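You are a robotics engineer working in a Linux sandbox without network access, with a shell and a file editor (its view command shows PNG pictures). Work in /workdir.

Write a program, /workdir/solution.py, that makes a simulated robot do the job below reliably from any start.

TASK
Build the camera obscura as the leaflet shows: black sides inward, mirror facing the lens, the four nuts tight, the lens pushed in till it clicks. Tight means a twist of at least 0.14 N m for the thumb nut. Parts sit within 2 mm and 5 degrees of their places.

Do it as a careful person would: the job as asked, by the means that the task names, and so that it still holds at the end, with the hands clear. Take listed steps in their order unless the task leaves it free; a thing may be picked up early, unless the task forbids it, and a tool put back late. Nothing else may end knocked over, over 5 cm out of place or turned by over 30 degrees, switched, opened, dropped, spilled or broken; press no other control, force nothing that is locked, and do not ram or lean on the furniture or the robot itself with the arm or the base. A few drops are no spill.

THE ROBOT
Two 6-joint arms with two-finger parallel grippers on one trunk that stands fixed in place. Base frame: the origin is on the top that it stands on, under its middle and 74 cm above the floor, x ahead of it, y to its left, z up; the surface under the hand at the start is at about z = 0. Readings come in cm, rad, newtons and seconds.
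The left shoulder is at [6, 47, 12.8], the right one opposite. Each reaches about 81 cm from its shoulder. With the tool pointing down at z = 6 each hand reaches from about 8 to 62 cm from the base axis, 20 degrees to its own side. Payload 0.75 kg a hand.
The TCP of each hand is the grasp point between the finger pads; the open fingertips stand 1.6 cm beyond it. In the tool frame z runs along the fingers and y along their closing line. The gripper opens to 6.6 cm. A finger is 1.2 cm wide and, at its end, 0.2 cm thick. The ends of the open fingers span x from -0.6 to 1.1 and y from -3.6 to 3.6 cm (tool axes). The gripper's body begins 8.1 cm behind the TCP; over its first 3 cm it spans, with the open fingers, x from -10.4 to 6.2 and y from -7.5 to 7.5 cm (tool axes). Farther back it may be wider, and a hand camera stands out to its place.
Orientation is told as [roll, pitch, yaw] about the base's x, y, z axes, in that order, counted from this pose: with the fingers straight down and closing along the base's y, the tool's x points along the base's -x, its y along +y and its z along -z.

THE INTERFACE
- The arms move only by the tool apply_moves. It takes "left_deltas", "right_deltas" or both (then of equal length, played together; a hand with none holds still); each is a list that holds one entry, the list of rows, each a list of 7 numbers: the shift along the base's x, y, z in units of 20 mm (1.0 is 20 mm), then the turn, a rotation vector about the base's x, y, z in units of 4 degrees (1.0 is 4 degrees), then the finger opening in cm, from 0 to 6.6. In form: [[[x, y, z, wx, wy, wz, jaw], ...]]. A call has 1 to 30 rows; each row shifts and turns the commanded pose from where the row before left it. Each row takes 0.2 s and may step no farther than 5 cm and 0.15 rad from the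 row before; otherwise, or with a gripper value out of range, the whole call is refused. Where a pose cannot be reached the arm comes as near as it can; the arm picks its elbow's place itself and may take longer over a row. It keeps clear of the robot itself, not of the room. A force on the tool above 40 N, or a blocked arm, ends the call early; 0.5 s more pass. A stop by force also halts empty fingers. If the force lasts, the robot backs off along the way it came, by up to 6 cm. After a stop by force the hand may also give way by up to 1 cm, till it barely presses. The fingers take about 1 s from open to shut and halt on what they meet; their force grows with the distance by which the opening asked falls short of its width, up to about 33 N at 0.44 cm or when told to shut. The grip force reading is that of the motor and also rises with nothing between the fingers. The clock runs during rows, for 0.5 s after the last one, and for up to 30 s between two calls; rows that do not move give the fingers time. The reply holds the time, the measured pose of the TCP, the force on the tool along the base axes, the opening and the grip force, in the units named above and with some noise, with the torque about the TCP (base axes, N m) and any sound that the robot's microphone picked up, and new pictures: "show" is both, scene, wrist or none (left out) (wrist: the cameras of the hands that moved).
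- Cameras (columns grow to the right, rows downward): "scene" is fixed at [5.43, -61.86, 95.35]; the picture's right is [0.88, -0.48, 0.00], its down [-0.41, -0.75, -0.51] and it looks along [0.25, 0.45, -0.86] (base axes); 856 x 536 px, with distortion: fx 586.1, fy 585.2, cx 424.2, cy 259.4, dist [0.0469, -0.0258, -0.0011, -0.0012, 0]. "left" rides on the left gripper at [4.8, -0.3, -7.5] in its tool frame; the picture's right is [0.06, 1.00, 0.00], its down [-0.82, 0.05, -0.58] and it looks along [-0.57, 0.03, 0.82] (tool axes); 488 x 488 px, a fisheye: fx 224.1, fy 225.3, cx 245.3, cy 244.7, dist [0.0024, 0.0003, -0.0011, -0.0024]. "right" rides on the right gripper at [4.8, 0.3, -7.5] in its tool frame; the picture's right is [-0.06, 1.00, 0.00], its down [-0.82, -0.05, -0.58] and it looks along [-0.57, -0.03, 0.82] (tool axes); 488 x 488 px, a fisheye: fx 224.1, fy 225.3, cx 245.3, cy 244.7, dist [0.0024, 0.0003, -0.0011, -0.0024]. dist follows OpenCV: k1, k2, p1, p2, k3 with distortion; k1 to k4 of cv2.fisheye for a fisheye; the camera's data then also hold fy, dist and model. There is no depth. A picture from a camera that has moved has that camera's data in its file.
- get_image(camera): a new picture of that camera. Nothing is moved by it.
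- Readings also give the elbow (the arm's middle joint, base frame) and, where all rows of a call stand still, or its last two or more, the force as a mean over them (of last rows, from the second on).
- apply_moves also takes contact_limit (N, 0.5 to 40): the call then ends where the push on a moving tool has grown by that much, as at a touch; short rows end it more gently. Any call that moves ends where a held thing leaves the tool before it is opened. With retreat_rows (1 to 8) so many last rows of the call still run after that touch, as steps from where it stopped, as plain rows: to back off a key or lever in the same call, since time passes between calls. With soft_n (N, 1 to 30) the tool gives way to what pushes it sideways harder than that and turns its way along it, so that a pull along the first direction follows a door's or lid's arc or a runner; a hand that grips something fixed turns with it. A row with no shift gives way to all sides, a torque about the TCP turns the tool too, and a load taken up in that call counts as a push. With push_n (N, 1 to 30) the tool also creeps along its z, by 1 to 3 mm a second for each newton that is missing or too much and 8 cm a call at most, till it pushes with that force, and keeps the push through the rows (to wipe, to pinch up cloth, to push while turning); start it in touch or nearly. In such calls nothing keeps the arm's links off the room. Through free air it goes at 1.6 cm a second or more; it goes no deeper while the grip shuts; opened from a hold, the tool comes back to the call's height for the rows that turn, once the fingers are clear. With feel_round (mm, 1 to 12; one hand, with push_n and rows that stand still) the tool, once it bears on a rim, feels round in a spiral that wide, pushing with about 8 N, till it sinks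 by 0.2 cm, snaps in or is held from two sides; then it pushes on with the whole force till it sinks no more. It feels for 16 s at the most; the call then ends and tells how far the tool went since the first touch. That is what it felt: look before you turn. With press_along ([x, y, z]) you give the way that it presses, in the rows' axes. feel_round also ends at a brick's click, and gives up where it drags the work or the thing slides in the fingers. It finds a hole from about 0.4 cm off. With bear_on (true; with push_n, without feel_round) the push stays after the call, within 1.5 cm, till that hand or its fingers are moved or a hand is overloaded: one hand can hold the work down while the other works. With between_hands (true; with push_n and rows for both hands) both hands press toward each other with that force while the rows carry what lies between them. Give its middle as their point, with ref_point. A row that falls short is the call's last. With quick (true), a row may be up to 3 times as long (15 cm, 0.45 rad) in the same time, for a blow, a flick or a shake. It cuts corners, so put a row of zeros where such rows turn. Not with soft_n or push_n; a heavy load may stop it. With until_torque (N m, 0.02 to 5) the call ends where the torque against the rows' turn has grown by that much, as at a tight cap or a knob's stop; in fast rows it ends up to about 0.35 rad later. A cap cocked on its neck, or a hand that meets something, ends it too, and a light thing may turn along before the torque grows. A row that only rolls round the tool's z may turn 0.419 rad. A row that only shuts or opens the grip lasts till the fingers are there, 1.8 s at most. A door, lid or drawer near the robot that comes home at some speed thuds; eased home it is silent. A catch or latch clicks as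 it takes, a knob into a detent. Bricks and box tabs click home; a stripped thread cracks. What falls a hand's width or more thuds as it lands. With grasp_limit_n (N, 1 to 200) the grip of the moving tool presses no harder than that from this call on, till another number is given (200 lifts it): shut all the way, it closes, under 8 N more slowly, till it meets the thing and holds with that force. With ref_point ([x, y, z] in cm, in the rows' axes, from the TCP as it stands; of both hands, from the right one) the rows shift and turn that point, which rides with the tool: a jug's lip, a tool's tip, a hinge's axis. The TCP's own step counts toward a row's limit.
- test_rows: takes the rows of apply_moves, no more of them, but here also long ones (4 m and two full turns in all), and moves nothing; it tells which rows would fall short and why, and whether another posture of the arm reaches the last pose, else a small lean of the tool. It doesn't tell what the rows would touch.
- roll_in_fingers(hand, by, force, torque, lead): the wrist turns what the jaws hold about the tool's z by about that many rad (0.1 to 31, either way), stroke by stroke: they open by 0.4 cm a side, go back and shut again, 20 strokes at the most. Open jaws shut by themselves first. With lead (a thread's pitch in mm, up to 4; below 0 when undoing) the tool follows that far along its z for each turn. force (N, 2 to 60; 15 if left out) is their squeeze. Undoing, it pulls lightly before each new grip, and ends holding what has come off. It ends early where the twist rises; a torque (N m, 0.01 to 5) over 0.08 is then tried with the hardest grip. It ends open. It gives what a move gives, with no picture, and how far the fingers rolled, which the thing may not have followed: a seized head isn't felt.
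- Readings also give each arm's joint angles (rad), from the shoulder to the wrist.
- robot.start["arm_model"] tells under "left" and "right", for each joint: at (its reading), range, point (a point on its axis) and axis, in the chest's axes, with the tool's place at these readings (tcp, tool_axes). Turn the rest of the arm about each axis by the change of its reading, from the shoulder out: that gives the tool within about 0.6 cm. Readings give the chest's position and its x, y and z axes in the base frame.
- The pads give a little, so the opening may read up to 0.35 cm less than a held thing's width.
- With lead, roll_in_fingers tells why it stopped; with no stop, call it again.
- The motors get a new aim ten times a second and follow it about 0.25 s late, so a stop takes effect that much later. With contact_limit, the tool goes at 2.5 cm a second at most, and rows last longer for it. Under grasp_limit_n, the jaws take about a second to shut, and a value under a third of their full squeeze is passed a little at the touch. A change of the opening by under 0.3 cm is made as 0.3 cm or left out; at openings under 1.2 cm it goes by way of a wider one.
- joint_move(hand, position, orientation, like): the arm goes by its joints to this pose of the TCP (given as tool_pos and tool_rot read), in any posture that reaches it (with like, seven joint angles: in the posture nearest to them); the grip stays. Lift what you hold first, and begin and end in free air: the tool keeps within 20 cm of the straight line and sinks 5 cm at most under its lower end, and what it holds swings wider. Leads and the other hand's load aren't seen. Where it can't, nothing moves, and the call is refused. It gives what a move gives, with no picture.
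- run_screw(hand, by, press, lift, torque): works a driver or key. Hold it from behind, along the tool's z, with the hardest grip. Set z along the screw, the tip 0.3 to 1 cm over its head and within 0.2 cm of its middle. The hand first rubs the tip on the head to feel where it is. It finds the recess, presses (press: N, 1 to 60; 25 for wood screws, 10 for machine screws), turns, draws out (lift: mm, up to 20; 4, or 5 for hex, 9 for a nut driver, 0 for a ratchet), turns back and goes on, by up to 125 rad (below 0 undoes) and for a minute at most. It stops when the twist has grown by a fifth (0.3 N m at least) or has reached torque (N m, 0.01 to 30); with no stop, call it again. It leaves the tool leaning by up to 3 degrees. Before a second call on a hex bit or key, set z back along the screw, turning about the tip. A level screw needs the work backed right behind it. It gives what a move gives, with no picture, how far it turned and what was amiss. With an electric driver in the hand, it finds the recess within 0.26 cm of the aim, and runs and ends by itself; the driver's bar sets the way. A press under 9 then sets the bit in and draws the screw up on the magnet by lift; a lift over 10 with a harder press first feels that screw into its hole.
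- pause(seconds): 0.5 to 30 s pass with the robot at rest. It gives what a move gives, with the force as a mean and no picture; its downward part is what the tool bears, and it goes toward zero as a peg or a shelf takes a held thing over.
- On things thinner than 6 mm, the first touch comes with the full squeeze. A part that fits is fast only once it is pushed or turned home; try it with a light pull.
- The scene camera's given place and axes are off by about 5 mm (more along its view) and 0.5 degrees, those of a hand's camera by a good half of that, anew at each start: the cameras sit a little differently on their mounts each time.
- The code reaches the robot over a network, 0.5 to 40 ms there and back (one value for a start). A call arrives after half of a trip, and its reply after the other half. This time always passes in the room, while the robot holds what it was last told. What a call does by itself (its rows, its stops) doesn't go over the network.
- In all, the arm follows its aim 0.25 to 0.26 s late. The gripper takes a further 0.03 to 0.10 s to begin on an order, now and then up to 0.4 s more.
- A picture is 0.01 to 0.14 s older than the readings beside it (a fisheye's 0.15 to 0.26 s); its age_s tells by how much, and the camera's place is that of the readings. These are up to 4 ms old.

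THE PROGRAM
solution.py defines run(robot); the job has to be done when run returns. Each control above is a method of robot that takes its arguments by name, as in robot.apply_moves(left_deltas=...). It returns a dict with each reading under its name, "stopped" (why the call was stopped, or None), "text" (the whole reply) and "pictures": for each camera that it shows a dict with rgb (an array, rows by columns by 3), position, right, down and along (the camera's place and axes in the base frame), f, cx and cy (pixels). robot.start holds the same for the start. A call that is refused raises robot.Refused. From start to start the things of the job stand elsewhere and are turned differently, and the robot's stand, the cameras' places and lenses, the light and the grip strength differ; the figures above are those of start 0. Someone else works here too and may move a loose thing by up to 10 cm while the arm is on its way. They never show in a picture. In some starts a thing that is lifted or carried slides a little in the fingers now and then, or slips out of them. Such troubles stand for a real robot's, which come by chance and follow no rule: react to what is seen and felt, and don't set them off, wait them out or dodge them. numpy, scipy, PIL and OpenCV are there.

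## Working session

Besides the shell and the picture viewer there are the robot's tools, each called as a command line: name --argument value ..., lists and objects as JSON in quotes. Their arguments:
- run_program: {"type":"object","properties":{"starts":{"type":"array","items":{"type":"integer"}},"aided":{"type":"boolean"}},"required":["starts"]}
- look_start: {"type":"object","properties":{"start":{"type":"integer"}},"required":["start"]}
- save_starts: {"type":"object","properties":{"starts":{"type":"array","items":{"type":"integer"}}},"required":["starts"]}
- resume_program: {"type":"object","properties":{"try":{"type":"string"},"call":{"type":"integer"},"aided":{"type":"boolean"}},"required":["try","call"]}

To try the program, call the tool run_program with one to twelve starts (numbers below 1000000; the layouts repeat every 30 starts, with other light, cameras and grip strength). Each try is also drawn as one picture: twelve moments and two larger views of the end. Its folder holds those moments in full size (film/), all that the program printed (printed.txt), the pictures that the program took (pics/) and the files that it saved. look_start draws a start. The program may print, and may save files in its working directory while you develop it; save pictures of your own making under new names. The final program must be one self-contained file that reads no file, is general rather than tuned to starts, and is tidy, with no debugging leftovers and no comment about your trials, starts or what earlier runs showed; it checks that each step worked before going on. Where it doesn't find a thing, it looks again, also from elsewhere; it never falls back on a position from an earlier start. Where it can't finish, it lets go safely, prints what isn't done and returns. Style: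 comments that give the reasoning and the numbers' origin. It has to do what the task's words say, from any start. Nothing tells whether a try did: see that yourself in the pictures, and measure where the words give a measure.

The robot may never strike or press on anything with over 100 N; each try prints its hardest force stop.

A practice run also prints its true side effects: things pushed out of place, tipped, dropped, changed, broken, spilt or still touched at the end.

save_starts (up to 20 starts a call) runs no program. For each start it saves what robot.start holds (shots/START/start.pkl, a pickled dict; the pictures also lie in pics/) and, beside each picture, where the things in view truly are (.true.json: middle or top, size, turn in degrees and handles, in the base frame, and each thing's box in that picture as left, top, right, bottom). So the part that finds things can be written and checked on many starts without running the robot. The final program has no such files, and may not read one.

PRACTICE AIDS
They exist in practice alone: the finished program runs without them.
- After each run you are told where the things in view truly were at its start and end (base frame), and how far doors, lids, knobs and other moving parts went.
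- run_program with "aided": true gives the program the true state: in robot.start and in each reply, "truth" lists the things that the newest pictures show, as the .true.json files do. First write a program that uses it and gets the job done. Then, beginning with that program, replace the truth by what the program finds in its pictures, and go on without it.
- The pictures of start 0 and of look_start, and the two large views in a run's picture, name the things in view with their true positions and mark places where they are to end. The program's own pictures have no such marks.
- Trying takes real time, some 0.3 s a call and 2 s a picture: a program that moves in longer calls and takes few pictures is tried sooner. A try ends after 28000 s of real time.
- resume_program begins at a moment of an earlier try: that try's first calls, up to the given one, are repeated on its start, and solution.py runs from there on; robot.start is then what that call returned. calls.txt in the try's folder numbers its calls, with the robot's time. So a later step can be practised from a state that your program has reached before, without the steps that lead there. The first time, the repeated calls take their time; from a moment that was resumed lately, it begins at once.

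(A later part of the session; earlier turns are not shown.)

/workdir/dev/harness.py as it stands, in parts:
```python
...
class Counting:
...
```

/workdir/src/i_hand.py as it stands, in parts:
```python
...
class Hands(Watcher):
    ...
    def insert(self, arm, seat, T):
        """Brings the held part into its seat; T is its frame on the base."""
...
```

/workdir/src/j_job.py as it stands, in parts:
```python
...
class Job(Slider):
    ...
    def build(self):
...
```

```bash
cd /workdir; cat src/h_plan.py src/g_survey.py
```

```text
from g_survey import *

# ---------------------------------------------------------------- grasps and seats

PADS = (0, 0, 1)  # the point of the tool that is brought to a part
LEANS = (0, 15, -15, 30, -30, 45, -45, 60, -60)  # about the closing line, which keeps the pads flat on a part's faces


def pinch(x, y, z, yaw=0, lean=0):
    """The tool in a part's frame, its pads round x, y and its fingertips down to z. At yaw 0 they close along y."""
    tool = flat(x, y, yaw * DEG) @ DOWN @ about(1, lean * DEG) @ shift(z=-1)
    return shift(z=z - at(tool, [(-.23, 0, TIP), (.76, 0, TIP)])[:, 2].min()) @ tool


class Handling:
    """How a kind of part is taken: its width there, the opening to come with, how far it rises to get free, and its grasps.

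    places lists x, y, z, yaw and a cost; each also counts with the hand turned half round, and at each lean.
    twins are the turns about one of its axes that leave the part the same.
    """

    def __init__(self, width, opening, rise, places, twins=360, axis=2):
        self.width, self.opening, self.rise, self.loose = width, opening, rise, min(width + 1.3, OPEN)
        self.twins = [about(axis, angle * DEG) for angle in range(0, 360, twins)]
        self.grasps = [(pinch(x, y, z, yaw + half, lean), cost) for x, y, z, yaw, cost in places
                       for half in ((0,) if twins <= 180 and axis == 2 else (0, 180)) for lean in LEANS]


HANDLING = {
    "mirror block": Handling(5.4, OPEN, 2, [(1, 0, 1.6, 0, 0), (0, 0, .15, 90, 9)]),  # by its foot only to turn it over
    "post": Handling(2.2, 4, 2, [(0, 0, z, yaw, cost) for yaw in (0, 90) for z, cost in ((2.5, 0), (5.4, .6))]),
    "side panel": Handling(.4, 2.4, 2.5, [(0, 0, 3.5, 0, 0), (0, 0, 5.2, 0, .4)]),
    "end panel": Handling(.4, 2.4, 2.5, [(0, 0, 3.5, 0, 0), (0, 0, 5.2, 0, .4)]),
    "lens board": Handling(.4, 2.4, 2.5, [(0, 0, 5.9, 0, 0)]),
    "top plate": Handling(1.8, 3.6, 2, [(KNOB, 0, 1.15, yaw, 0) for yaw in range(0, 180, 30)]),
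    "nut": Handling(2, 3.8, 2, [(0, 0, .2, 0, 0)], 30),
    "screen": Handling(5.8, OPEN, 2, [(0, 0, .65, 0, 0)], 90),
    "hood": Handling(.27, 2.2, 2, [(-3.46, 0, 3.1, 90, 0), (-1.3, 3.46, 3, 0, .3), (-1.3, -3.46, 3, 0, .3)]),
    "lens": Handling(3.7, 5.4, 3, [(-1.7, 0, -.7, 0, 0)], 15, axis=0)}


class Gate:
    """A rim on the way into a seat: the part's height when it rests on it, and how the part is held to pass it.

    ways are the shifts and turns of the part in which the opening is sought, each of the size of a stroke.
    """

    def __init__(self, level, ways, pose=EYE):
        self.level, self.ways, self.pose = level, np.array(ways), pose


STROKE = .5  # the soft joints follow about half of such a quick stroke
X, Y, Z, _, _, YAW = STROKE * np.eye(6)


def grooves(half, tilt):
    """A panel goes in askew: one corner first and only half into its groove, then, pushed along, the other one.

    So each corner has to find its groove in one direction only.
    """
    askew, drop = about(1, tilt * DEG), half * np.sin(tilt * DEG)
    return [Gate(PANEL_HEIGHT + drop, [Y, X / 3], shift(-.12) @ askew),
            Gate(PANEL_HEIGHT - drop, [(Y - YAW / half) / 2, X / 3], shift(.15) @ askew)]


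class Seat:
    """Where a part belongs on the base, the gates by which it comes in, and how far it is left to drop at the end."""

    def __init__(self, name, T, gates, out=(0, 0, 1), drop=0.):
        self.name, self.frames, self.gates, self.drop = name, [T @ twin for twin in HANDLING[name].twins], gates, drop
        self.out, self.depth = np.array(out, float), gates[0].level


TOP = POCKET + 8  # of the posts and panels
DECK = TOP + .8  # of the top plate
ROD_STEP = 10.3  # a rod is thinner above this height
ASKEW = about(1, -2.5 * DEG) @ about(0, 2 * DEG)
# The leaflet's steps in their order; the seats of one step may be filled in any order.
STEPS = [
    [Seat("mirror block", shift(WINDOW, 0, FLOOR), [Gate(.4, [X, Y, YAW / 15])])],
    [Seat("post", flat(*place, yaw * DEG, POCKET), [Gate(ROD_TOP - POCKET, [X, Y]), Gate(ROD_STEP - POCKET, [X, Y])], drop=FLOOR - POCKET)
     for place, yaw in zip(RODS, (180, 90, 0, -90))],
    [Seat("side panel", flat(0, y, yaw * DEG, FLOOR), grooves(6.55, 3.5)) for y, yaw in ((-4.3, 0), (4.3, 180))],
    [Seat("end panel", flat(7.2, 0, 90 * DEG, FLOOR), grooves(3.65, 5.5))],
    [Seat("lens board", flat(-7.2, 0, -90 * DEG, FLOOR), grooves(3.65, 5.5))],
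    [Seat("top plate", shift(z=TOP), [  # askew, so that it meets the rods one by one
        *[Gate(ROD_TOP - TOP + rise, [X, Y, YAW / 20], ASKEW) for rise in (.46, -.16)], Gate(ROD_STEP - TOP, [X, Y, YAW / 20])])],
    [Seat("nut", shift(*place, DECK), [Gate(ROD_TOP - DECK, [X, Y])]) for place in RODS],
    [Seat("screen", shift(WINDOW, 0, DECK), [Gate(.52, [X, Y, YAW / 15])])],
    [Seat("hood", shift(WINDOW, 0, DECK), [Gate(level, [X, Y, YAW / 15]) for level in (1.4, .52)])],
    [Seat("lens", shift(-8.4, 0, FLOOR + BORE), [Gate(1.18, [Y, Z])], out=(-1, 0, 0))]]


RELAY = 2.5  # what it costs to put a part down on the way; an easy carry costs 0, a poor one about 5


class Goal:
    """A frame for a part, and the way out from there till it is free: in a seat, or in some pose on the table."""

    def __init__(self, T, away, seat=None, kind=None):
        self.T, self.away, self.seat, self.kind = T, np.array(away, float), seat, kind


Carry = collections.namedtuple("Carry", "cost arm grasp start goal", defaults=[np.inf] + [None] * 4)


def awkwardness(bend, lean, seat):
    """Of an elbow bent so little, and of fingers at this angle to the way in. A seat needs a steadier arm than the table."""
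    if seat is None:
        return (np.maximum(0, 50 * DEG - bend) / (15 * DEG)) ** 2 + (lean / (55 * DEG)) ** 2 + np.where(lean > 65 * DEG, np.inf, 0)
    # A nut is run down by rolling the hand, so the fingers have to stand along its axis.
    slant = np.where(lean > (.05 if seat.name == "nut" else 80 * DEG), np.inf, (lean / (30 * DEG)) ** 2)
    return (np.maximum(0, 56 * DEG - bend) / (12 * DEG)) ** 2 + slant


def rough_costs(arm, frames, tool, away, seat=None):
    """About how awkward it is to have the tool so in each of these frames, judged by the wrist's distance alone."""
    wrists = frames[:, :3, :3] @ (at(tool, (0, 0, -HAND)) + away) + frames[:, :3, 3] - arm.shoulder
    upper = np.hypot(ELBOW_OUT, UPPER_ARM)
    bend = np.arccos(np.clip((np.square(wrists).sum(1) - upper ** 2 - FOREARM ** 2) / (2 * upper * FOREARM), -1, 1))
    way = seat.out @ tool[:3, 2] if seat else frames[:, 2, :3] @ tool[:3, 2]
    return awkwardness(bend, np.arccos(np.clip(-way, -1, 1)), seat) + np.where((bend < 24 * DEG) | (bend > 135 * DEG), np.inf, 0)


class Planner(Surveyor):
    def goals(self, seats):
        return [Goal(self.base.T @ T, self.base.T[:3, :3] @ seat.out * (seat.depth + 1), seat) for seat in seats for T in seat.frames]

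    def starts(self, part, T):
        """The frames in which the part can be taken from T. From the base it has to rise clear of the rods."""
        handling = HANDLING[part.name]
        on_base = (np.abs(at(inv(self.base.T), T[:3, 3])[:2]) < BASE.high[:2]).all()
        rise = max(handling.rise, on_base * (ROD_TOP + 1 - lowest(Thing(part.shape, T))))
        return [Goal(T @ twin, (0, 0, rise)) for twin in handling.twins]

    def stretch(self, arm, grasp, goal):
        """How awkward it is to have the part at that goal, and to move it away."""
        tool = goal.T @ grasp
        lean = np.arccos(np.clip(-tool[:3, 2] @ unit(goal.away), -1, 1))
        if awkwardness(np.pi, lean, goal.seat) == np.inf:
            return np.inf
        near, far = arm.angles(tool), arm.angles(shift(*goal.away) @ tool)
        if max(strain(near), strain(far)) == np.inf or abs(near[5] - far[5]) > 1:
            return np.inf
        twisted = (max(0, abs(near[3]) - .9) / .5) ** 2 + (abs(near[5]) > 2.8)
        return float(awkwardness(min(near[2], far[2]) - STRAIGHT, lean, goal.seat)) + twisted

    def tightness(self, arm, tool, gap, part, T):
        """What it costs to have the hand there, by how near it comes to things. The part lies at T."""
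        fingers, palm = hand_parts(tool, gap)
        upper, fore = arm_parts(arm, arm.angles(tool))
        others = [thing for thing in self.things if thing is not part] + self.fixed
        loose = [thing for thing in others if thing not in self.built and thing.name != "stand"]
        room = min(clearance([palm, fore], others + [Thing(part.shape, T)], min(2, lowest(palm))), clearance([palm], [upper], 2),
                   clearance([fingers], loose, 2) + .3, 6 * clearance([fingers], others, .4), 12 * lowest(fingers))
        return (2 - room) ** 2 if room > .6 else np.inf

    def ranked(self, arm, grasp, goals):
        return sorted(((self.stretch(arm, grasp, goal), goal) for goal in goals), key=lambda pair: pair[0])

    def easiest(self, part, arm, grasp, ranked, gap):
        """The cost of the best of these ranked goals, now with the room for the hand, and that goal."""
        best = np.inf, None
        for cost, goal in ranked:
            if cost >= best[0] - .2:
                break
            best = min(best, (cost + self.tightness(arm, goal.T @ grasp, gap, part, goal.T), goal), key=lambda pair: pair[0])
        return best

    def plan(self, part, T, goals):
        """The easiest way to carry the part from T to one of the goals."""
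        handling, starts, choices, best = HANDLING[part.name], self.starts(part, T), [], Carry()
        for arm, (grasp, cost) in itertools.product(self.arms, handling.grasps):
            firsts = self.ranked(arm, grasp, starts)
            if firsts[0][0] < np.inf:
                lasts = self.ranked(arm, grasp, goals)
                choices.append((cost + firsts[0][0] + lasts[0][0], cost, arm, grasp, firsts, lasts))
        for least, cost, arm, grasp, firsts, lasts in sorted(choices, key=lambda choice: choice[0]):
            if least >= best.cost - .2:
                break
            taking, start = self.easiest(part, arm, grasp, firsts, handling.opening)
            placing, goal = self.easiest(part, arm, grasp, lasts, handling.loose) if start else (np.inf, None)
            if cost + taking + placing < best.cost:
                best = Carry(cost + taking + placing, arm, grasp, start, goal)
        return best

    def holds(self, part, goals, gap):
        """Each arm and grasp that can have the part at one of these goals, with its cost and that goal."""
        found = [(arm, grasp, extra, *self.easiest(part, arm, grasp, self.ranked(arm, grasp, goals), gap))
                 for arm in self.arms for grasp, extra in HANDLING[part.name].grasps]
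        return [(arm, grasp, extra + cost) for arm, grasp, extra, cost, goal in found if goal]

    def relay(self, part, goals):
        """The easiest first carry to a free spot from which the part gets to a goal, with the cost of both carries."""
        handling, best = HANDLING[part.name], Carry()
        places = np.stack(np.meshgrid(np.arange(-2., 46, 2), np.arange(-44., 45, 2), 1.), -1).reshape(-1, 3)
        room = np.min([thing.shape.distance(at(inv(thing.T), places + [0, 0, z])) for thing in self.things + self.fixed
                       if thing is not part for z in (0, 4)], 0)
        firsts, lasts = self.holds(part, self.starts(part, part.T), handling.opening), self.holds(part, goals, handling.loose)
        for kind in [kind for kind in (KINDS[part.name], *TIPPED[part.name][:1]) if not kind.stand and firsts and lasts]:
            spare = room - norm(at(kind.rest, part.shape.skin)[:, :2]).max()
            spots = np.array([flat(x, y, yaw) @ kind.rest for x, y, _ in places[spare > 2.5] for yaw in np.arange(12) * np.pi / 6])
            costs = np.repeat((np.maximum(0, 8 - spare[spare > 2.5]) / 4) ** 2, 12)
            for holds, twins in ((firsts, [EYE]), (lasts, handling.twins[::2])):
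                costs = costs + np.min([cost + rough_costs(arm, spots, twin @ grasp, 0) for arm, grasp, cost in holds for twin in twins], 0)
            for _ in range(6):
                if len(costs) and costs.min() < best.cost - RELAY:
                    spot = spots[costs.argmin()]
                    costs[norm(spots[:, :2, 3] - spot[:2, 3]) < 3] = np.inf
                    first = self.plan(part, part.T, [Goal(spot, (0, 0, handling.rise), kind=kind)])
                    total = first.cost + RELAY + (self.plan(part, spot, goals).cost if first.arm else 0)
                    best = first._replace(cost=total) if total < best.cost else best
        return best

    def next_carry(self, seats):
        """The part to take next for one of these seats, and how."""
        goals = self.goals(seats)
        carries = {part: self.plan(part, part.T, goals) for part in self.parts(seats[0].name) if part not in self.built}
        part = min(carries, key=lambda part: carries[part].cost)
        for other in carries if carries[part].cost > RELAY + 1.5 else ():
            carries[other] = min(carries[other], self.relay(other, goals), key=lambda carry: carry.cost)
        part = min(carries, key=lambda part: carries[part].cost)
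        if carries[part].arm is None:
            raise Trouble("there is no way to bring the " + part.name + " to its seat")
        return part, carries[part]
from f_rig import *

# ---------------------------------------------------------------- the survey

# Where the left hand looks from at first (the right one mirrors it): x, y, z, then yaw and two leans in degrees.
# All lie above the parts and short of the leaflet. The turns vary widely so that each joint's error shows.
SWEEP = [(4, 22, 24, -20, 0, 0), (17, 11, 24, -110, 0, 10), (26, -1, 24, -60, -20, 0), (35, 5, 24, 20, -10, 18),
         (33, 14, 21, -120, 10, -15), (41, 25, 24, -80, 0, -15), (28, 26, 27, -20, -10, 10), (16, 24, 24, 30, 5, -10),
         (24, 35, 24, -15, -5, 0), (36, 41, 23, -60, -10, -10), (31, 54, 25, 30, 10, 5)]
FAR = [(55, 27), (52, 52)]  # looked at once the leaflet's place is known


class Surveyor(Rig):
    def sweep_views(self, extra):
        """One hand sweeps outward while the other sweeps inward."""
        def posture(arm, x, y, z, yaw, pitch, roll):
            return arm.angles(flat(x, arm.side * y, arm.side * (yaw + extra) * DEG, z) @ DOWN @ about(1, pitch * DEG) @ about(0, arm.side * roll * DEG))

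        self.park(self.right)
        views = []
        for places in zip(SWEEP, SWEEP[::-1]):
            self.follow({arm: self.sweep(arm, [arm.q, posture(arm, *place)]) for arm, place in zip(self.arms, places)}, still=2, show="wrist")
            views += [self.view(arm) for arm in self.arms]
        return views

    def find_base(self):
        """Finds the base and the leaflet, and with the base a first calibration of the arms. Gives all views taken."""
        def sight(views):
            return {view: seen for view in views for seen in [sight_base(view)] if seen is not None}

        for extra in (0, 35):
            views = self.sweep_views(extra)
            for arm in self.arms:
                centre_camera(arm, [view for view in views if view.arm is arm])
            sightings = sight(views)
            if sightings:
                break
        else:
            raise Trouble("the base is nowhere to be seen")
        self.base = calibrate(views, sightings)
        self.things = [self.base, self.find_leaflet(views)]
        for arm in (self.right, self.left):
            self.park(self.other(arm))
            for roll in np.array([130, 60, -60, -130, 0]) * DEG * np.sign(arm.q[5]):
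                if sum(view.arm is arm for view in sightings) < 6:
                    more = self.look_at(arm, at(self.base.T, (0, 0, 2)), 28, roll)
                    views += more
                    sightings.update(sight(more))
            for x, y in FAR:
                views += self.look_at(arm, np.array([x, arm.side * y, 0]), 30)
        self.base = calibrate(views, sightings)
        self.things = [self.base, self.find_leaflet(views)]
        return views

    def find_leaflet(self, views):
        return Thing(LEAFLET, Search(views, [self.base]).guesses(PRINT, (53, 0), (18, 40), 1)[0][1], "leaflet")

    def parts(self, name=None):
        return [thing for thing in self.things if isinstance(thing, Part) and name in (None, thing.name)]

    def missing(self, names):
        return [KINDS[name] for name in names for _ in range(KINDS[name].count - len(self.parts(name)))]

    def seek(self, views, calibrate=False):
        """Finds the parts that are missing. What the views leave unexplained is looked at again, from nearer and from other sides."""
        lacking, looks, self.floor = None, 0, ROD_TOP
        while lacking != []:
            search = Search(views, self.things)
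            tipped = not calibrate or lacking is not None
            found = [part for family in FAMILIES for part in search.find(self.missing(family), TABLE_MIDDLE, TABLE_HALF, tipped)]
            self.things = search.known
            lacking = self.missing(KINDS)
            if calibrate:
                loose = {part: part.kind.play for part in self.parts()}
                adjust(views, loose, [thing for thing in self.things if thing not in loose], (4, 3, 2, 1.5), calibrate=True)
            print("seek", looks, len(views), "missing", [kind.name[:6] for kind in lacking])  # dev
            if lacking and not found:  # otherwise the better calibration may be enough
                if looks == 3:
                    raise Trouble("not found: " + ", ".join(kind.name for kind in lacking))
                looks += 1
                for point in search.riddles(min(len(lacking), 3) + looks, self.fixed):
                    views = views + self.look_round(point, 24, np.array([-90, 10]) + 40 * looks)
        self.floor = 0

    def look_round(self, point, distance, rolls):
        """Views of that point from the nearer hand."""
        arm = self.left if point[1] > 0 else self.right
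        self.park(self.other(arm))
        return [view for roll in rolls for view in self.look_at(arm, point, distance, roll * DEG)]
```

```bash
cd /workdir; cat src/f_rig.py src/b_arm.py src/a_geo.py
```

```text
from e_find import *

# ---------------------------------------------------------------- moving


class Trouble(Exception):
    """A step did not work."""


class Lost(Trouble):
    """A part is not where it was thought to be."""

    def __init__(self, part):
        super().__init__("the " + part.name + " is lost")
        self.part = part


FINE = np.array([.6, 1.5, .8, 1.5, 1.5, 2]) * 1e-3  # a joint this near its goal is left alone (about 0.4 mm each)
HOME = np.array([0, -.35, 1.75, 0, 1.74, 0])  # the hand 28 cm ahead of its shoulder, pointing down from 28 cm
STRAIGHT = np.arctan2(ELBOW_OUT, UPPER_ARM)  # the elbow's reading when the arm is stretched


def strain(q):
    """How awkward a posture is: 0 when easy, infinite when too near a joint's end or full stretch."""
    if q is None or (q < LOW + .07).any() or (q > HIGH - .07).any() or q[2] < STRAIGHT + 20 * DEG or q[4] < .3:
        return np.inf
    return (max(0, STRAIGHT + 50 * DEG - q[2]) / (15 * DEG)) ** 2 + (max(0, abs(q[3]) - .9) / .5) ** 2


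def raised(q, height):
    """The posture with the wrist that much higher, drawn in as far as reach demands."""
    T = links(q)[2]
    wrist = T[:3, 3] - HAND * T[:3, 2]
    top = wrist[2] + height
    radius = min(norm(wrist[:2]), np.sqrt(max(max(norm(wrist), 57) ** 2 - top ** 2, 100)))
    higher = joint_angles(shift(*(unit(wrist[:2]) * radius - wrist[:2]), height) @ T)
    if higher is None:
        return q
    higher[5] = q[5] + wrap(higher[5] - q[5])
    return np.clip(higher, LOW + .07, HIGH - .07)


def detour(start, goal, free):
    """Grows random trees of free moves from both ends, upward and toward the drawn-in posture, till they meet."""
    trees, dice = ([[start]], [[goal]]), np.random.default_rng(0)
    for side in (0, 1) * 150:
        chain = trees[side][dice.integers(len(trees[side]))]
        via = raised(chain[-1], dice.uniform(0, 8))
        via = via + dice.uniform(0, 1) ** 2 * (HOME - via) * [.3, 1, 1, 1, 1, 0] + dice.normal(0, [.1, .04, .06, .06, .06, .3])
        if (via > LOW + .07).all() and (via < HIGH - .07).all() and strain(via) < np.inf and free([chain[-1], via]):
            trees[side].append(chain + [via])
            other = min(trees[1 - side], key=lambda other: norm((other[-1] - via) * [3, 3, 2, 1, 1, .5]))
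            if free([via, other[-1]]):
                way = (chain + [via] + other[::-1])[::1 - 2 * side]
                for k in range(len(way) - 2, 0, -1):
                    if free([way[k - 1], way[k + 1]]):
                        del way[k]
                return way
    return None


class Rig:
    """The robot with its two arms, and the things that it has to keep clear of."""

    def __init__(self, robot):
        self.robot, self.reply, self.things = robot, robot.start, []
        self.floor = ROD_TOP  # till all things are found, the hands stay above the tallest
        self.left, self.right = self.arms = [Arm(name, robot.start) for name in ("left", "right")]
        self.fixed = [Thing(MAST, EYE, "mast"), Thing(POLE, EYE, "mast"), *[Thing(ARM_FOOT, shift(*arm.shoulder[:2]), "foot") for arm in self.arms]]

    def other(self, arm):
        return self.right if arm is self.left else self.left

    def call(self, control, **arguments):
        self.reply = getattr(self.robot, control)(**arguments)
        for arm in self.arms:
            arm.note(self.reply)
        return self.reply

    def send(self, aims, still=0, show="none", **options):
        """Takes each arm's motors through its list of aims. False if the call was stopped."""
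        rows = {arm: arm.rows(path) for arm, path in aims.items()}
        count = max(map(len, rows.values())) + still
        rows = {arm: (some + [[0] * 6 + [arm.jaw]] * count)[:count] for arm, some in rows.items()}
        for first in range(0, count, 30):
            deltas = {arm.name + "_deltas": [some[first:first + 30]] for arm, some in rows.items()}
            reply = self.call("apply_moves", show=show if first + 30 >= count else "none", **deltas, **options)
            if reply["stopped"] or "out of reach" in reply["text"]:
                print("   stop:", reply["stopped"], [line[:150] for line in reply["text"].split("\n") if "reach" in line])  # dev
                for arm in aims:
                    arm.aim = arm.q + droop(arm.q)
                if "left the tool" in reply["text"]:  # the fingers need time to show whether they are empty
                    self.call("pause", seconds=1.5)
                    self.check_grips()
                return False
        for arm, path in aims.items():
            arm.aim = path[-1] if len(path) else arm.aim
        self.check_grips()
        return True

    def check_grips(self):
        for arm in self.arms:
            if arm.load and arm.gap < .4 * arm.width:
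                part, arm.load = arm.load, None
                part.T = arm.pose() @ arm.hold
                raise Lost(part)

    def follow(self, paths, free=True, **options):
        """Moves along joint paths, each aim leading its joint by what friction holds back.

        The aim drifts a little with every row. In free air it is therefore reckoned anew from where the joints stop,
        and a joint that falls short after turning back shows that its dead zone is wider than thought.
        """
        before, aims, ways = {arm: arm.q for arm in paths}, {}, {}
        for arm, path in paths.items():
            ways[arm] = np.clip(np.diff([arm.q, *path], axis=0) * len(path) / FINE / 1.5, -1, 1)
            ways[arm] *= np.abs(ways[arm]) > .66
            aims[arm] = path + ways[arm] * arm.stick(path[-1])
        done = self.send(aims, **options)
        for arm, path in paths.items():
            way, short = ways[arm][-1], path[-1] - arm.q
            sliding = (np.abs(arm.q - before[arm]) > FINE) & (np.abs(way) == 1) & done & free
            if len(path) < 4:
                arm.play = np.maximum(arm.play + .12 * sliding * (way == -arm.heading) * np.clip(short * way, -.008, .008), .001)
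            arm.heading = np.where(sliding, way, arm.heading * (way == 0))
            if done and free:
                lead = arm.stick(arm.q)
                arm.aim = np.where(sliding, arm.aim - short * (1 if len(path) > 1 else .6), np.clip(arm.aim, arm.q - lead, arm.q + lead))
        return done

    def line(self, arm, T, step=1.5):
        """Joint angles along the straight way to a pose."""
        start = arm.pose()
        way = offset(start, T)
        count = int(max(norm(way[:3]) / step, norm(way[3:]) / .1)) + 1
        path = [arm.angles(moved(start, way * (k + 1) / count)) for k in range(count)]
        if any(q is None or (q < LOW).any() or (q > HIGH).any() or abs(q[5] - arm.q[5]) > 2 for q in path):
            raise Trouble("a straight move is out of reach")

    def glide(self, arm, T, step=1.5, **options):
        return self.follow({arm: self.line(arm, T, step)}, **options)

    def approach(self, arm, T, point, spare=.006, **options):
        """A short move to pose T. If the shoulder, by far the stickiest joint, would turn by less than spare, it
        rests, and the other joints bring this point of the tool to its place."""
        path = self.line(arm, T)
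        if len(path) == 1 and abs(path[0, 1] - arm.q[1]) < spare:
            joints, weight, here = [0, 2, 3, 4, 5], np.repeat([1, 6], 3), arm.pose() @ shift(*point)
            levers = np.array([offset(here, arm.pose(arm.q + step) @ shift(*point)) for step in 1e-5 * np.eye(6)[joints]]) / 1e-5
            change = np.linalg.lstsq((levers * weight).T, offset(here, T @ shift(*point)) * weight, rcond=.02)[0]
            path = np.array([arm.q + np.insert(change, 1, 0)])
        return self.follow({arm: path}, **options)

    def settle(self, arm, T, within=.1, point=(0, 0, 0), rounds=8):
        """Corrects in free air till that point of the tool is so near its place; in height twice as much is let pass."""
        for _ in range(rounds):
            miss = (at(arm.pose(), point) - at(T, point)) * [1, 1, .5]
            if norm(miss) < within and norm(offset(arm.pose(), T)[3:]) < .4 * DEG + within / 20:
                return True
            self.approach(arm, T, point)
        return False

    def stroke(self, arm, hold, ways, path=None, joints=(0, 3, 4, 5), weight=(1, 1, .3, 3, 3, 10)):
        """Takes the frame that the tool holds so through these small shifts and turns, a row each, by waist and wrist
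        alone. Shoulder and elbow are too sticky for it; they may follow a path of their own."""
        joints, here = list(joints), inv(arm.pose() @ hold)
        levers = np.array([untwist(here @ arm.pose(arm.q + step) @ hold) for step in 1e-5 * np.eye(6)[joints]]) / 1e-5
        aims = np.tile(arm.q, (len(ways), 1)) if path is None else path.copy()
        aims[:, joints] += ways * weight @ np.linalg.pinv(levers * weight)
        return self.send({arm: aims + np.sign(np.diff([arm.q, *aims], axis=0).round(5)) * arm.stick(arm.q)}, 1)

    def relax(self, arm):
        """Aims the motors at where the joints are, after a control that has moved their aim by itself."""
        before = arm.q
        self.call("joint_move", hand=arm.name, position=self.reply[arm.name + "_tool_pos"],
                  orientation=self.reply[arm.name + "_tool_rot"], like=self.reply[arm.name + "_joint angles"])
        arm.aim = before + droop(before)

    def grip(self, arm, opening, still=1, **options):
        arm.jaw = opening
        return self.send({arm: []}, still, **options)

    def body(self, arm, q, gap=None):
        """The hand and what it holds."""
        tool = arm.pose(q)
        held = [Thing(arm.load.shape, tool @ arm.hold, arm.load.name)] if arm.load else []
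        return hand_parts(tool, arm.gap if gap is None else gap) + held

    def robot_parts(self, arm):
        """What this arm's hand and camera have to reckon with of the robot."""
        other = self.other(arm)
        return self.fixed + arm_parts(other, other.q) + self.body(other, other.q)

    def room(self, arm, q, far=4.):
        """How far the hand, its load and the forearm are from everything in this posture."""
        body, (upper, fore) = self.body(arm, q), arm_parts(arm, q)
        obstacles = self.things + self.robot_parts(arm)
        far = clearance(body, obstacles + [upper], min(far, min(map(lowest, body)) - self.floor))
        return clearance([fore], obstacles, far)

    def sweep(self, arm, postures, pace=1.):
        """Joint angles, row by row, straight through these postures: 3.5 cm or 0.12 rad a row at most."""
        path = []
        for a, b in zip(postures, postures[1:]):
            poses = [links(q)[2] for q in np.linspace(a, b, 7)]
            ways = np.array([offset(*pair) for pair in zip(poses, poses[1:])]) * 6 / pace
            path += list(np.linspace(a, b, int(max(norm(ways[:, :3]).max() / 3.5, norm(ways[:, 3:]).max() / .12)) + 2)[1:])

    def route(self, arm, goal):
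        """A way to this posture that keeps 2.5 cm from things, or as far as its nearer end allows."""
        start = arm.q
        ends = [(links(q)[2][:3, 3], self.room(arm, q, 2.5)) for q in (start, goal)]

        def clear(q):
            need = min(2.5, *[room - .15 + .15 * norm(links(q)[2][:3, 3] - place) for place, room in ends])
            return self.room(arm, q, need) >= need

        def free(way):
            path = self.sweep(arm, way)
            return all(clear(q) for q in path[::2]) and all(clear(q) for q in path[1::2])

        ways = [[start, goal], *[[start, raised(start, h), raised(goal, h), goal] for h in (4, 8, 13, 19)]]
        way = next(filter(free, ways), None) or detour(start, goal, free)
        if way is None:
            raise Trouble("no clear way for the " + arm.name + " arm")
        return self.sweep(arm, way, .8 if arm.load else 1)

    def travel(self, arm, goal, **options):
        for _ in range(3):  # on a long way the aim may drift out of reach
            if self.follow({arm: self.route(arm, goal)}, **options):
                return
            if self.reply["stopped"]:
                break
        raise Trouble("the " + arm.name + " arm was stopped on its way")

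    def park(self, arm):
        if np.abs(arm.q - HOME)[:5].max() > .2:
            self.travel(arm, np.r_[HOME[:5], arm.q[5]])

    def view(self, arm):
        """The view in the last reply."""
        robot = [part for part in self.robot_parts(arm) if part.name not in KINDS]
        return View(arm, self.reply["pictures"][arm.name], robot + arm_parts(arm, arm.q)[:1])

    def snap(self, arm):
        self.send({arm: []}, 1, "wrist")
        return self.view(arm)

    def vantage(self, arm, point, distance, yaw):
        """An easy, clear posture with that point in the open part of the picture, the hand turned about so."""
        outward, choices = unit(np.r_[point[:2] - arm.shoulder[:2], 0]), []
        for lean, extra in itertools.product((0, 12, 24, 36, 48), (0, .3, -.3)):
            axes = turn(np.cross(outward, [0, 0, 1]) * lean * DEG) @ (about(2, yaw + extra) @ DOWN)[:3, :3]
            eye = point - distance * axes @ unit(np.array([-.08, 0, 1]))
            q = arm.angles(frame(eye - axes @ arm.mount[:3, 3], axes))
            choices.append((strain(q) + (lean / 25) ** 2 + abs(extra), q))
        for cost, q in sorted(choices, key=lambda choice: choice[0]):
            if cost < np.inf and self.room(arm, q) >= 3:
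                return q
        return None

    def look_at(self, arm, point, distance, roll=0.):
        """A list with a view of that point, or an empty one if the arm cannot get there."""
        q = self.vantage(arm, point, distance, np.arctan2(*(point - arm.shoulder)[1::-1]) - roll)
        try:
            return [] if q is None else [self.look_from(arm, q)]
        except Trouble:
            return []

    def look_from(self, arm, q):
        # A picture is up to 0.26 s old, so the hand rests for two rows first.
        self.travel(arm, q, still=2, show="wrist")
        return self.view(arm)
from a_geo import *

# ---------------------------------------------------------------- arms

DOWN = about(1, np.pi)  # the tool's axes where its orientation reads zero
OPEN = 6.6
# Link lengths and joint ranges as in robot.start["arm_model"], without its locked third joint.
ELBOW_OUT, UPPER_ARM, FOREARM, HAND = 5.95, 30., 30., 19.98
LOW = np.array([-3.05, -1.81, .03, -3.05, -1.83, -3.05])
HIGH = np.array([3.05, 1.22, 3.10, 3.05, 2.15, 3.05])
PLAY = np.array([3, 10.3, 7.5, 2.5, 3, 3.5]) * 1e-3  # the joints' usual dead zones, either way; each arm learns its own
# The true tool differs from the read one by an offset of each joint, a sag of five joints per
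# N m of weight, a shift and tilt of the shoulder, and a shift and turn of the tool. These are
# the expected sizes of those 22 numbers; their values are measured anew with the cameras.
ERROR_SIZE = np.r_[np.array([1, 1.2, 1.5, 3, 3, 3, .1, .3, .8, .8, .8]) * DEG,
                   .6, .3, .6, .3 * DEG, .3 * DEG, .15, .1, .3, [.25 * DEG] * 3]


def links(q):
    """Frames of the upper arm, forearm and tool, seen from the shoulder."""
    upper = about(2, q[0]) @ about(1, q[1])
    fore = upper @ shift(ELBOW_OUT, 0, UPPER_ARM) @ about(1, q[2])
    wrist = fore @ shift(z=FOREARM) @ about(2, q[3]) @ about(1, q[4]) @ about(2, q[5])
    return upper, fore, wrist @ shift(z=HAND)


def joint_angles(T):
    """The elbow-up inverse of links(); None beyond reach."""
    wrist = T[:3, 3] - HAND * T[:3, 2]
    upper, kink = np.hypot(ELBOW_OUT, UPPER_ARM), np.arctan2(ELBOW_OUT, UPPER_ARM)
    cosine = (wrist @ wrist - upper ** 2 - FOREARM ** 2) / (2 * upper * FOREARM)
    if abs(cosine) >= 1:
        return None
    bend, waist = np.arccos(cosine), np.arctan2(wrist[1], wrist[0])
    pitch = (np.arctan2(np.hypot(*wrist[:2]), wrist[2]) - kink
             - np.arctan2(FOREARM * np.sin(bend), upper + FOREARM * cosine))
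    M = (about(2, waist) @ about(1, pitch + bend + kink)).T @ T
    return np.array([waist, pitch, bend + kink, np.arctan2(M[1, 2], M[0, 2]),
                     np.arccos(np.clip(M[2, 2], -1, 1)), np.arctan2(M[2, 1], -M[2, 0])])


def weight_torques(q):
    """About what the links' weight (some 0.8 kg each) twists the joints with, in N m."""
    upper, fore, tool = links(q)
    elbow, wrist = fore[:3, 3], at(fore, (0, 0, FOREARM))
    middles = np.array([.7 * elbow, (elbow + wrist) / 2, at(tool, (-1, 0, 8 - HAND))])
    hinges = [(0, 0 * elbow, upper[:3, 1]), (1, elbow, fore[:3, 1]), (2, wrist, fore[:3, 2]),
              (2, wrist, (fore @ about(2, q[3]))[:3, 1]), (2, wrist, tool[:3, 2])]
    levers = [((middles[first:] - point).sum(0), axis) for first, point, axis in hinges]
    return .08 * np.array([lever[0] * axis[1] - lever[1] * axis[0] for lever, axis in levers])


def droop(q):
    """How far below its motor's aim a joint hangs, friction aside."""
    return np.array([0, 4 + 2.8 * weight_torques(q)[0], 6.5, 0, 0, 0]) * 1e-3


class Arm:
    """One arm: its readings, what they truly mean, and where its motors are aimed."""

    def __init__(self, name, start):
        self.name, self.side = name, 1 if name == "left" else -1
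        self.shoulder = np.add(start["chest position"], start["arm_model"][name]["point"][1])
        self.error = np.zeros(len(ERROR_SIZE))
        self.note(start)
        self.aim, self.jaw, self.load = self.q, OPEN, None
        self.play, self.heading = PLAY.copy(), np.zeros(6)
        picture = start["pictures"][name]
        axes = np.stack([picture[key] for key in ("right", "down", "along")], 1)
        self.mount = twist(untwist(inv(self.as_read(self.q)) @ frame(picture["position"], axes)))

    def note(self, reply):
        axes = Rotation.from_euler("xyz", reply[self.name + "_tool_rot"]).as_matrix()
        q = joint_angles(frame(reply[self.name + "_tool_pos"] - self.shoulder, axes) @ DOWN)
        self.q, self.gap = self.q if q is None else q, reply[self.name + "_finger_gap"]

    def stick(self, q):
        """How far each motor's aim has to lead its joint before friction lets go; at the shoulder this grows with the load."""
        return self.play + np.array([0, 1.55e-3 * abs(weight_torques(q)[0]), 0, 0, 0, 0])

    def as_read(self, q):
        return shift(*self.shoulder) @ links(q)[2]

    def stand(self, error):
        return frame(self.shoulder + error[11:14], turn([*error[14:16], 0]))

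    def pose(self, q=None, error=None):
        """Where the tool truly is at these readings."""
        q, error = self.q if q is None else q, self.error if error is None else error
        bent = q + error[:6] + np.r_[0, error[6:11] * weight_torques(q)]
        return self.stand(error) @ links(bent)[2] @ twist(error[16:])

    def angles(self, T):
        """The readings at which the tool is truly at T; None beyond reach."""
        q = joint_angles(inv(self.stand(self.error)) @ T @ inv(twist(self.error[16:])))
        if q is None:
            return None
        q = q - self.error[:6]
        return q - np.r_[0, self.error[6:11] * weight_torques(q)]

    def rows(self, aims):
        """Rows for apply_moves that take the motors' aim through these joint angles, 5 cm and 0.15 rad a row at most."""
        poses, rows = [self.as_read(q) for q in (self.aim, *aims)], []
        for step in map(offset, poses, poses[1:]):
            pieces = int(max(norm(step[:3]) / 4.9, norm(step[3:]) / .147)) + 1
            rows += [[*(step / pieces / np.repeat([2, 4 * DEG], 3)).tolist(), self.jaw]] * pieces
        return rows
import collections
import functools
import itertools

import cv2
import numpy as np
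from scipy.sparse import csr_matrix
from scipy.sparse.csgraph import dijkstra
from scipy.spatial.transform import Rotation

# ---------------------------------------------------------------- frames (cm, rad)

EYE = np.eye(4)
DEG = np.pi / 180


def frame(place=(0, 0, 0), axes=EYE[:3, :3]):
    T = EYE.copy()
    T[:3, :3], T[:3, 3] = axes, place
    return T


def turn(vector):
    return cv2.Rodrigues(np.array(vector, float))[0]


def twist(six):
    """A shift and a rotation vector as a frame."""
    return frame(six[:3], turn(six[3:]))


def untwist(T):
    return np.r_[T[:3, 3], Rotation.from_matrix(T[:3, :3]).as_rotvec()]


def shift(x=0., y=0., z=0.):
    return frame((x, y, z))


def about(axis, angle):
    c, s, T = np.cos(angle), np.sin(angle), EYE.copy()
    i, j = (axis + 1) % 3, (axis + 2) % 3
    T[i, i], T[i, j], T[j, i], T[j, j] = c, -s, s, c
    return T


def flat(x, y, yaw, z=0.):
    return shift(x, y, z) @ about(2, yaw)


def yaw_of(T):
    return np.arctan2(T[1, 0], T[0, 0])


def inv(T):
    return frame(-T[:3, 3] @ T[:3, :3], T[:3, :3].T)


def at(T, points):
    return np.asarray(points, float) @ T[:3, :3].T + T[:3, 3]


def norm(v):
    return np.sqrt(np.square(v).sum(-1))


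def unit(v):
    return v / (norm(v)[..., None] + 1e-12)


def wrap(angle):
    return (angle + np.pi) % (2 * np.pi) - np.pi


def offset(A, B):
    """The shift and the turn, along the base's axes, that lead from frame A to frame B."""
    return np.r_[B[:3, 3] - A[:3, 3], untwist(B @ inv(A))[3:]]


def moved(T, six):
    return frame(T[:3, 3] + six[:3], turn(six[3:]) @ T[:3, :3])
```

```bash
cd /workdir; cat > solution.py <<'E'
import os; os.environ['OPENBLAS_NUM_THREADS']='1'
import sys; sys.path.insert(0,'/workdir/dev')
from harness import *
from j_job import *
class J(Job,Debug): pass
@quiet
def run(robot):
    J(Counting(robot)).build()
E
cp solution.py dev/stub_main.py; cd src; python -c "import j_job"; cat c_shapes.py
```

```text
from b_arm import *

# ---------------------------------------------------------------- shapes

TABLE, WOOD, BRASS, BLACK, PALE, HOLE, ANY = range(7)
# Each stuff's usual colour as a share of the table's; ANY (the mirror, glass) may show anything.
TINT = np.array([[1, 1, 1], [.62, .42, .36], [.75, .6, .25], [.2, .21, .25], [.95, 1, 1.15], [.15, .1, .08], [0, 0, 0]])
# A solid is drawn out along one axis; its outline is given in the two that follow (y, z for x).
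ALONG = {"x": np.eye(3)[:, [1, 2, 0]], "y": np.eye(3)[:, [2, 0, 1]], "z": np.eye(3)}


def following(points):
    return np.roll(points, -1, 0)


class Prism:
    """A convex outline drawn out from low to high; face is (direction, stuff) for one odd face."""

    def __init__(self, outline, low, high, stuff, axis="z", face=None, top=None):
        axes, count = ALONG[axis], len(outline)
        below = np.c_[outline, np.full(count, low)] @ axes.T
        above = np.c_[top or outline, np.full(count, high)] @ axes.T
        sides = unit(np.cross(following(below) - below, above - below))
        sides *= np.sign(sides[0] @ (below[0] - below.mean(0)))
        self.normals = np.vstack([sides, -axes[:, 2], axes[:, 2]])
        self.levels = np.r_[(sides * below).sum(1), -low, high]
        self.stuff = np.full(count + 2, stuff)
        if face:
            self.stuff[np.argmax(self.normals @ face[0])] = face[1]
        self.lines = np.stack([np.vstack([below, above, below]), np.vstack([following(below), following(above), above])], 1)

    def hit(self, eye, rays):
        slope = self.normals @ rays.T
        reach = (self.levels - self.normals @ eye)[:, None] / np.where(np.abs(slope) < 1e-9, 1e-9, slope)
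        enter = np.where(slope < 0, reach, -np.inf)
        face, near = enter.argmax(0), enter.max(0)
        met = (near > 0) & (near < np.where(slope < 0, np.inf, reach).min(0))
        return np.where(met, near, np.inf), self.normals[face], self.stuff[face]

    def distance(self, points):
        return (self.normals @ points.T - self.levels[:, None]).max(0)

    def outline(self, eye):
        return self.lines


class Rod:
    """A cylinder."""

    def __init__(self, middle, radius, low, high, stuff, axis="z"):
        self.axes, self.middle, self.stuff = ALONG[axis], np.array([*middle, 0.]), stuff
        self.radius, self.low, self.high = radius, low, high
        angles = np.arange(24) * np.pi / 12
        rings = [self.point(angles, level) for level in (low, high)]
        self.lines = np.stack([np.vstack(rings), np.vstack([following(ring) for ring in rings])], 1)

    def point(self, angles, level):
        local = np.c_[self.radius * np.cos(angles), self.radius * np.sin(angles), np.full(len(angles), level)]
        return (local + self.middle) @ self.axes.T

    def hit(self, eye, rays):
        eye, rays = eye @ self.axes - self.middle, rays @ self.axes
        a, b = np.square(rays[:, :2]).sum(1) + 1e-12, rays[:, :2] @ eye[:2]
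        square = b * b - a * (eye[:2] @ eye[:2] - self.radius ** 2)
        root = np.sqrt(np.maximum(square, 0))
        ends = np.array([[self.low - eye[2]], [self.high - eye[2]]]) / np.where(np.abs(rays[:, 2]) < 1e-9, 1e-9, rays[:, 2])
        side, near = (-b - root) / a, np.maximum((-b - root) / a, ends.min(0))
        met = (square > 0) & (near > 0) & (near < np.minimum((root - b) / a, ends.max(0)))
        normals = np.where((side >= near)[:, None], (eye + near[:, None] * rays) * [1, 1, 0] / self.radius,
                           -np.sign(rays) * [0, 0, 1])
        return np.where(met, near, np.inf), normals @ self.axes.T, np.full(len(rays), self.stuff)

    def distance(self, points):
        points = points @ self.axes - self.middle
        return np.maximum(norm(points[:, :2]) - self.radius, np.maximum(self.low - points[:, 2], points[:, 2] - self.high))

    def outline(self, eye):
        x, y, _ = eye @ self.axes - self.middle
        if np.hypot(x, y) < 1.2 * self.radius:
            return self.lines
        grazing = np.arctan2(y, x) + np.array([1, -1]) * np.arccos(self.radius / np.hypot(x, y))
        return np.vstack([self.lines, np.stack([self.point(grazing, self.low), self.point(grazing, self.high)], 1)])


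def spread(lines, lengths, step):
    """Points along these lines, one for each step of the given lengths, and the lines' directions there."""
    ends = np.cumsum(lengths)
    places = np.arange(step / 2, ends[-1], step)
    which = np.searchsorted(ends, places)
    way = lines[which, 1] - lines[which, 0]
    return lines[which, 1] - way * ((ends[which] - places) / lengths[which])[:, None], unit(way)


class Shape:
    def __init__(self, *solids):
        self.solids = solids
        lines = np.vstack([solid.lines for solid in solids])
        self.low, self.high = lines.min((0, 1)), lines.max((0, 1))
        self.middle = (self.low + self.high) / 2
        self.radius = norm(lines - self.middle).max()
        self.skin = spread(lines, norm(lines[:, 1] - lines[:, 0]), max(.4, self.radius / 20))[0]

    def distance(self, points):
        """At most the points' distance from the shape; below zero inside it."""
        return np.min([solid.distance(points) for solid in self.solids], 0)


class Thing:
    pivot = EYE

    def __init__(self, shape, T, name=""):
        self.shape, self.T, self.name = shape, T, name

    @property
    def middle(self):
        return at(self.T, self.shape.middle)

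    @property
    def members(self):
        return [self]

    def put(self, T):
        self.T = T


class Group:
    """Things that move as one, in the frame of the first."""
    pivot = EYE

    def __init__(self, *members):
        self.members = list(members)

    @property
    def T(self):
        return self.members[0].T

    def put(self, T):
        change = twist(untwist(T @ inv(self.T)))
        for member in self.members:
            member.T = change @ member.T


def corners(x, y):
    x, y = [(-a, a) if np.isscalar(a) else a for a in (x, y)]
    return [(x[0], y[0]), (x[1], y[0]), (x[1], y[1]), (x[0], y[1])]


def box(x, y, z, stuff, **more):
    """x and y are spans, or half widths about zero."""
    return Prism(corners(x, y), *z, stuff, **more)


def fence(x, inner, outer, z, stuff):
    """Four walls round a square whose middle is at this x."""
    return [box((x - outer, x + outer), y, z, stuff) for y in ((-outer, -inner), (inner, outer))] + \
           [box((x + a, x + b), inner, z, stuff) for a, b in ((-outer, -inner), (inner, outer))]


def panel(half):
    return box(half, .2, (0, PANEL_HEIGHT), WOOD, face=((0, 1, 0), BLACK))


# The kit's parts, measured in close pictures. Each has z = 0 at its underside. The base's -x is the lens end.
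RODS = [(7.2, 4.3), (7.2, -4.3), (-7.2, -4.3), (-7.2, 4.3)]
FLOOR, POCKET, ROD_TOP, PANEL_HEIGHT, BORE, WINDOW, KNOB = 1.8, 1.4, 11., 7.6, 3.8, 2., -3.65
BASE = Shape(box(9.5, 6.4, (0, POCKET), WOOD), box(9.25, 6.15, (POCKET, FLOOR), WOOD), box(6, 4, (FLOOR, FLOOR + .01), BLACK),
             *fence(WINDOW, 2.77, 3.07, (FLOOR, 2.2), BRASS), *[Rod(place, .2, FLOOR, ROD_TOP, BRASS) for place in RODS])
MIRROR = Shape(Prism([(0, -2.7), (0, 2.7), (6.2, 2.7), (.9, -2.7)], -2.7, 2.7, BLACK, "y"),
               Prism([(1, -2.56), (6.02, 2.56), (6.08, 2.56), (1.06, -2.56)], -2.5, 2.5, ANY, "y"))
POST = Shape(*[box(x, y, (0, 8), WOOD) for x, y in (  # grooved on its +x and +y faces
    ((-1.1, .6), (-1.1, .6)), ((.6, 1.1), (-1.1, -.25)), ((-1.1, -.25), (.6, 1.1)), ((.6, 1.1), (.25, 1.1)), ((.25, .6), (.6, 1.1)))],
    Rod((0, 0), .3, -.005, 8.005, HOLE))
SIDE, END = Shape(panel(6.55)), Shape(panel(3.65))
BOARD = Shape(panel(3.65), Rod((BORE, 0), 1.8, -1.2, -.2, BRASS, "y"), Rod((BORE, 0), 1.53, -1.205, .205, ANY, "y"))
PLATE = Shape(*[box(x, y, (0, .8), WOOD) for x, y in (
    ((-8.3, -.6), 5.4), ((4.6, 8.3), 5.4), ((-.6, 4.6), (2.6, 5.4)), ((-.6, 4.6), (-5.4, -2.6)))],
    *fence(WINDOW, 2.98, 3.23, (.8, 1.32), BRASS), Rod((KNOB, 0), .88, 1.4, 2.75, BRASS),
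    *[Rod(place, .3, .75, .805, HOLE) for place in RODS])
NUT = Shape(Rod((0, 0), 1, 0, 1.2, BRASS), Rod((0, 0), .23, 1.1, 1.205, HOLE))
SCREEN = Shape(*fence(0, 2.5, 2.9, (0, 1.4), WOOD), box(2.5, 2.5, (0, .8), PALE))
HOOD = Shape(box((-3.6, -3.33), 3.6, (0, 5.5), BLACK), box((3.33, 3.6), 3.33, (0, 2.15), BLACK),
             *[Prism([(0, -3.33), (0, 3.6), (2, 3.6), (5.5, -1.3), (5.5, -3.33)], *y, BLACK, "y") for y in ((-3.6, -3.33), (3.33, 3.6))])
STAND = Shape(box(3, 3, (0, .75), WOOD), *[box(3, y, (.75, 1.8), WOOD) for y in ((.26, 1.16), (-1.16, -.26))])
# The lens alone has its origin on its axis, where the spigot begins.
LENS = Shape(Rod((0, 0), 1.85, -2.8, 0, BRASS, "x"), Rod((0, 0), 1.95, -3.5, -2.8, BRASS, "x"),
             Rod((0, 0), 1.45, 0, 1.18, BRASS, "x"), Rod((0, 0), 1.59, -3.505, -3.4, BLACK, "x"))
CRADLE = Shape(box((-3.8, .3), 2.8, (0, .6), WOOD), *[box((-3.8, .3), y, (.6, 1.62), WOOD) for y in ((2.04, 2.8), (-2.8, -2.04))])
# The leaflet is an A3 sheet on a wedge, with 1 cm to spare. It is told by its three rows of four brown drawings.
LEAFLET = Shape(Prism([(0, -1), (0, 15), (28, 15), (28, 13.5)], -22.2, 22.2, ANY, "y"))
DRAWN_AT = (3.1, 10.7, 18.6)
DRAWINGS = Shape(*[box((.52 * z - .3, .52 * z + .3), (y - 2, y + 2), (z - 1, z + 1), WOOD) for z in DRAWN_AT for y in (-15.3, -5, 5, 15.6)])

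# The robot, as far as it hides things or could touch them.
TIP = 1.7  # how far the fingers end beyond the TCP
RAIL = box((-4, 3), 8, (-11, -7.9), ANY)  # what the hand's own camera sees of the palm
RAIL_SHAPE = Shape(RAIL)
PALM = Shape(box((-10.4, 6.2), 7.5, (-12, -8.1), ANY), box((3.6, 6), 1.6, (-8.1, -7), ANY), box((-8, 5), 5, (-24, -12), ANY))
LINKS = Shape(box((-3.5, 4), 5.5, (-4, UPPER_ARM + 4), ANY)), Shape(box(4, 4.5, (-4, FOREARM + 3), ANY))
ARM_FOOT = Shape(Rod((0, 0), 11.3, 0, 2, ANY), Rod((0, 0), 7.5, 2, 16, ANY), box((-17, 0), 5, (0, 8), ANY))
MAST = Shape(Rod((0, 0), 4.9, 0, 4.5, ANY), Rod((0, 0), 4.2, 4.5, 6.5, ANY), Rod((0, 0), 3.1, 6.5, 12.5, ANY))
POLE = Shape(Prism(corners((-2, 1.5), 1.7), 10, 60, ANY, top=corners((-19, -15.5), 1.7)))  # leans back from the mast


def fingers(gap):
    """The two tapered blades, and the thicker roots behind them."""
    blades, roots = [], []
    for side in (1, -1):
        def section(x, y):
            return corners(x, side * (gap / 2 + np.array(y)))
        blades.append(Prism(section((-2.36, 1.94), (.585, 2.73)), -4.3, TIP, BLACK, top=section((-.23, .76), (0, .18))))
        roots.append(Prism(section((-2.5, 3.45), (.2, 2.9)), -8.2, -4.3, ANY, top=section((-2.5, 3.3), (.2, 2.8))))
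    return blades, roots


@functools.cache
def finger_shape(gap):
    return Shape(*sum(fingers(gap), []))


def hand_parts(tool, gap):
    return [Thing(finger_shape(round(gap, 1)), tool, "fingers"), Thing(PALM, tool, "palm")]


def arm_parts(arm, q):
    return [Thing(shape, shift(*arm.shoulder) @ T, "arm") for shape, T in zip(LINKS, links(q))]


def clearance(movers, obstacles, far=4.):
    """About the least distance between two sets of things, as far as it is under far."""
    for mover, obstacle in itertools.product(movers, obstacles):
        if norm(mover.middle - obstacle.middle) < mover.shape.radius + obstacle.shape.radius + far:
            for a, b in ((mover, obstacle), (obstacle, mover)):
                points = at(inv(a.T) @ b.T, b.shape.skin)
                near = points[((points > a.shape.low - far) & (points < a.shape.high + far)).all(1)]
                if len(near):
                    far = min(far, a.shape.distance(near).min())
    return far


def lowest(thing):
    return at(thing.T, thing.shape.skin)[:, 2].min()
```

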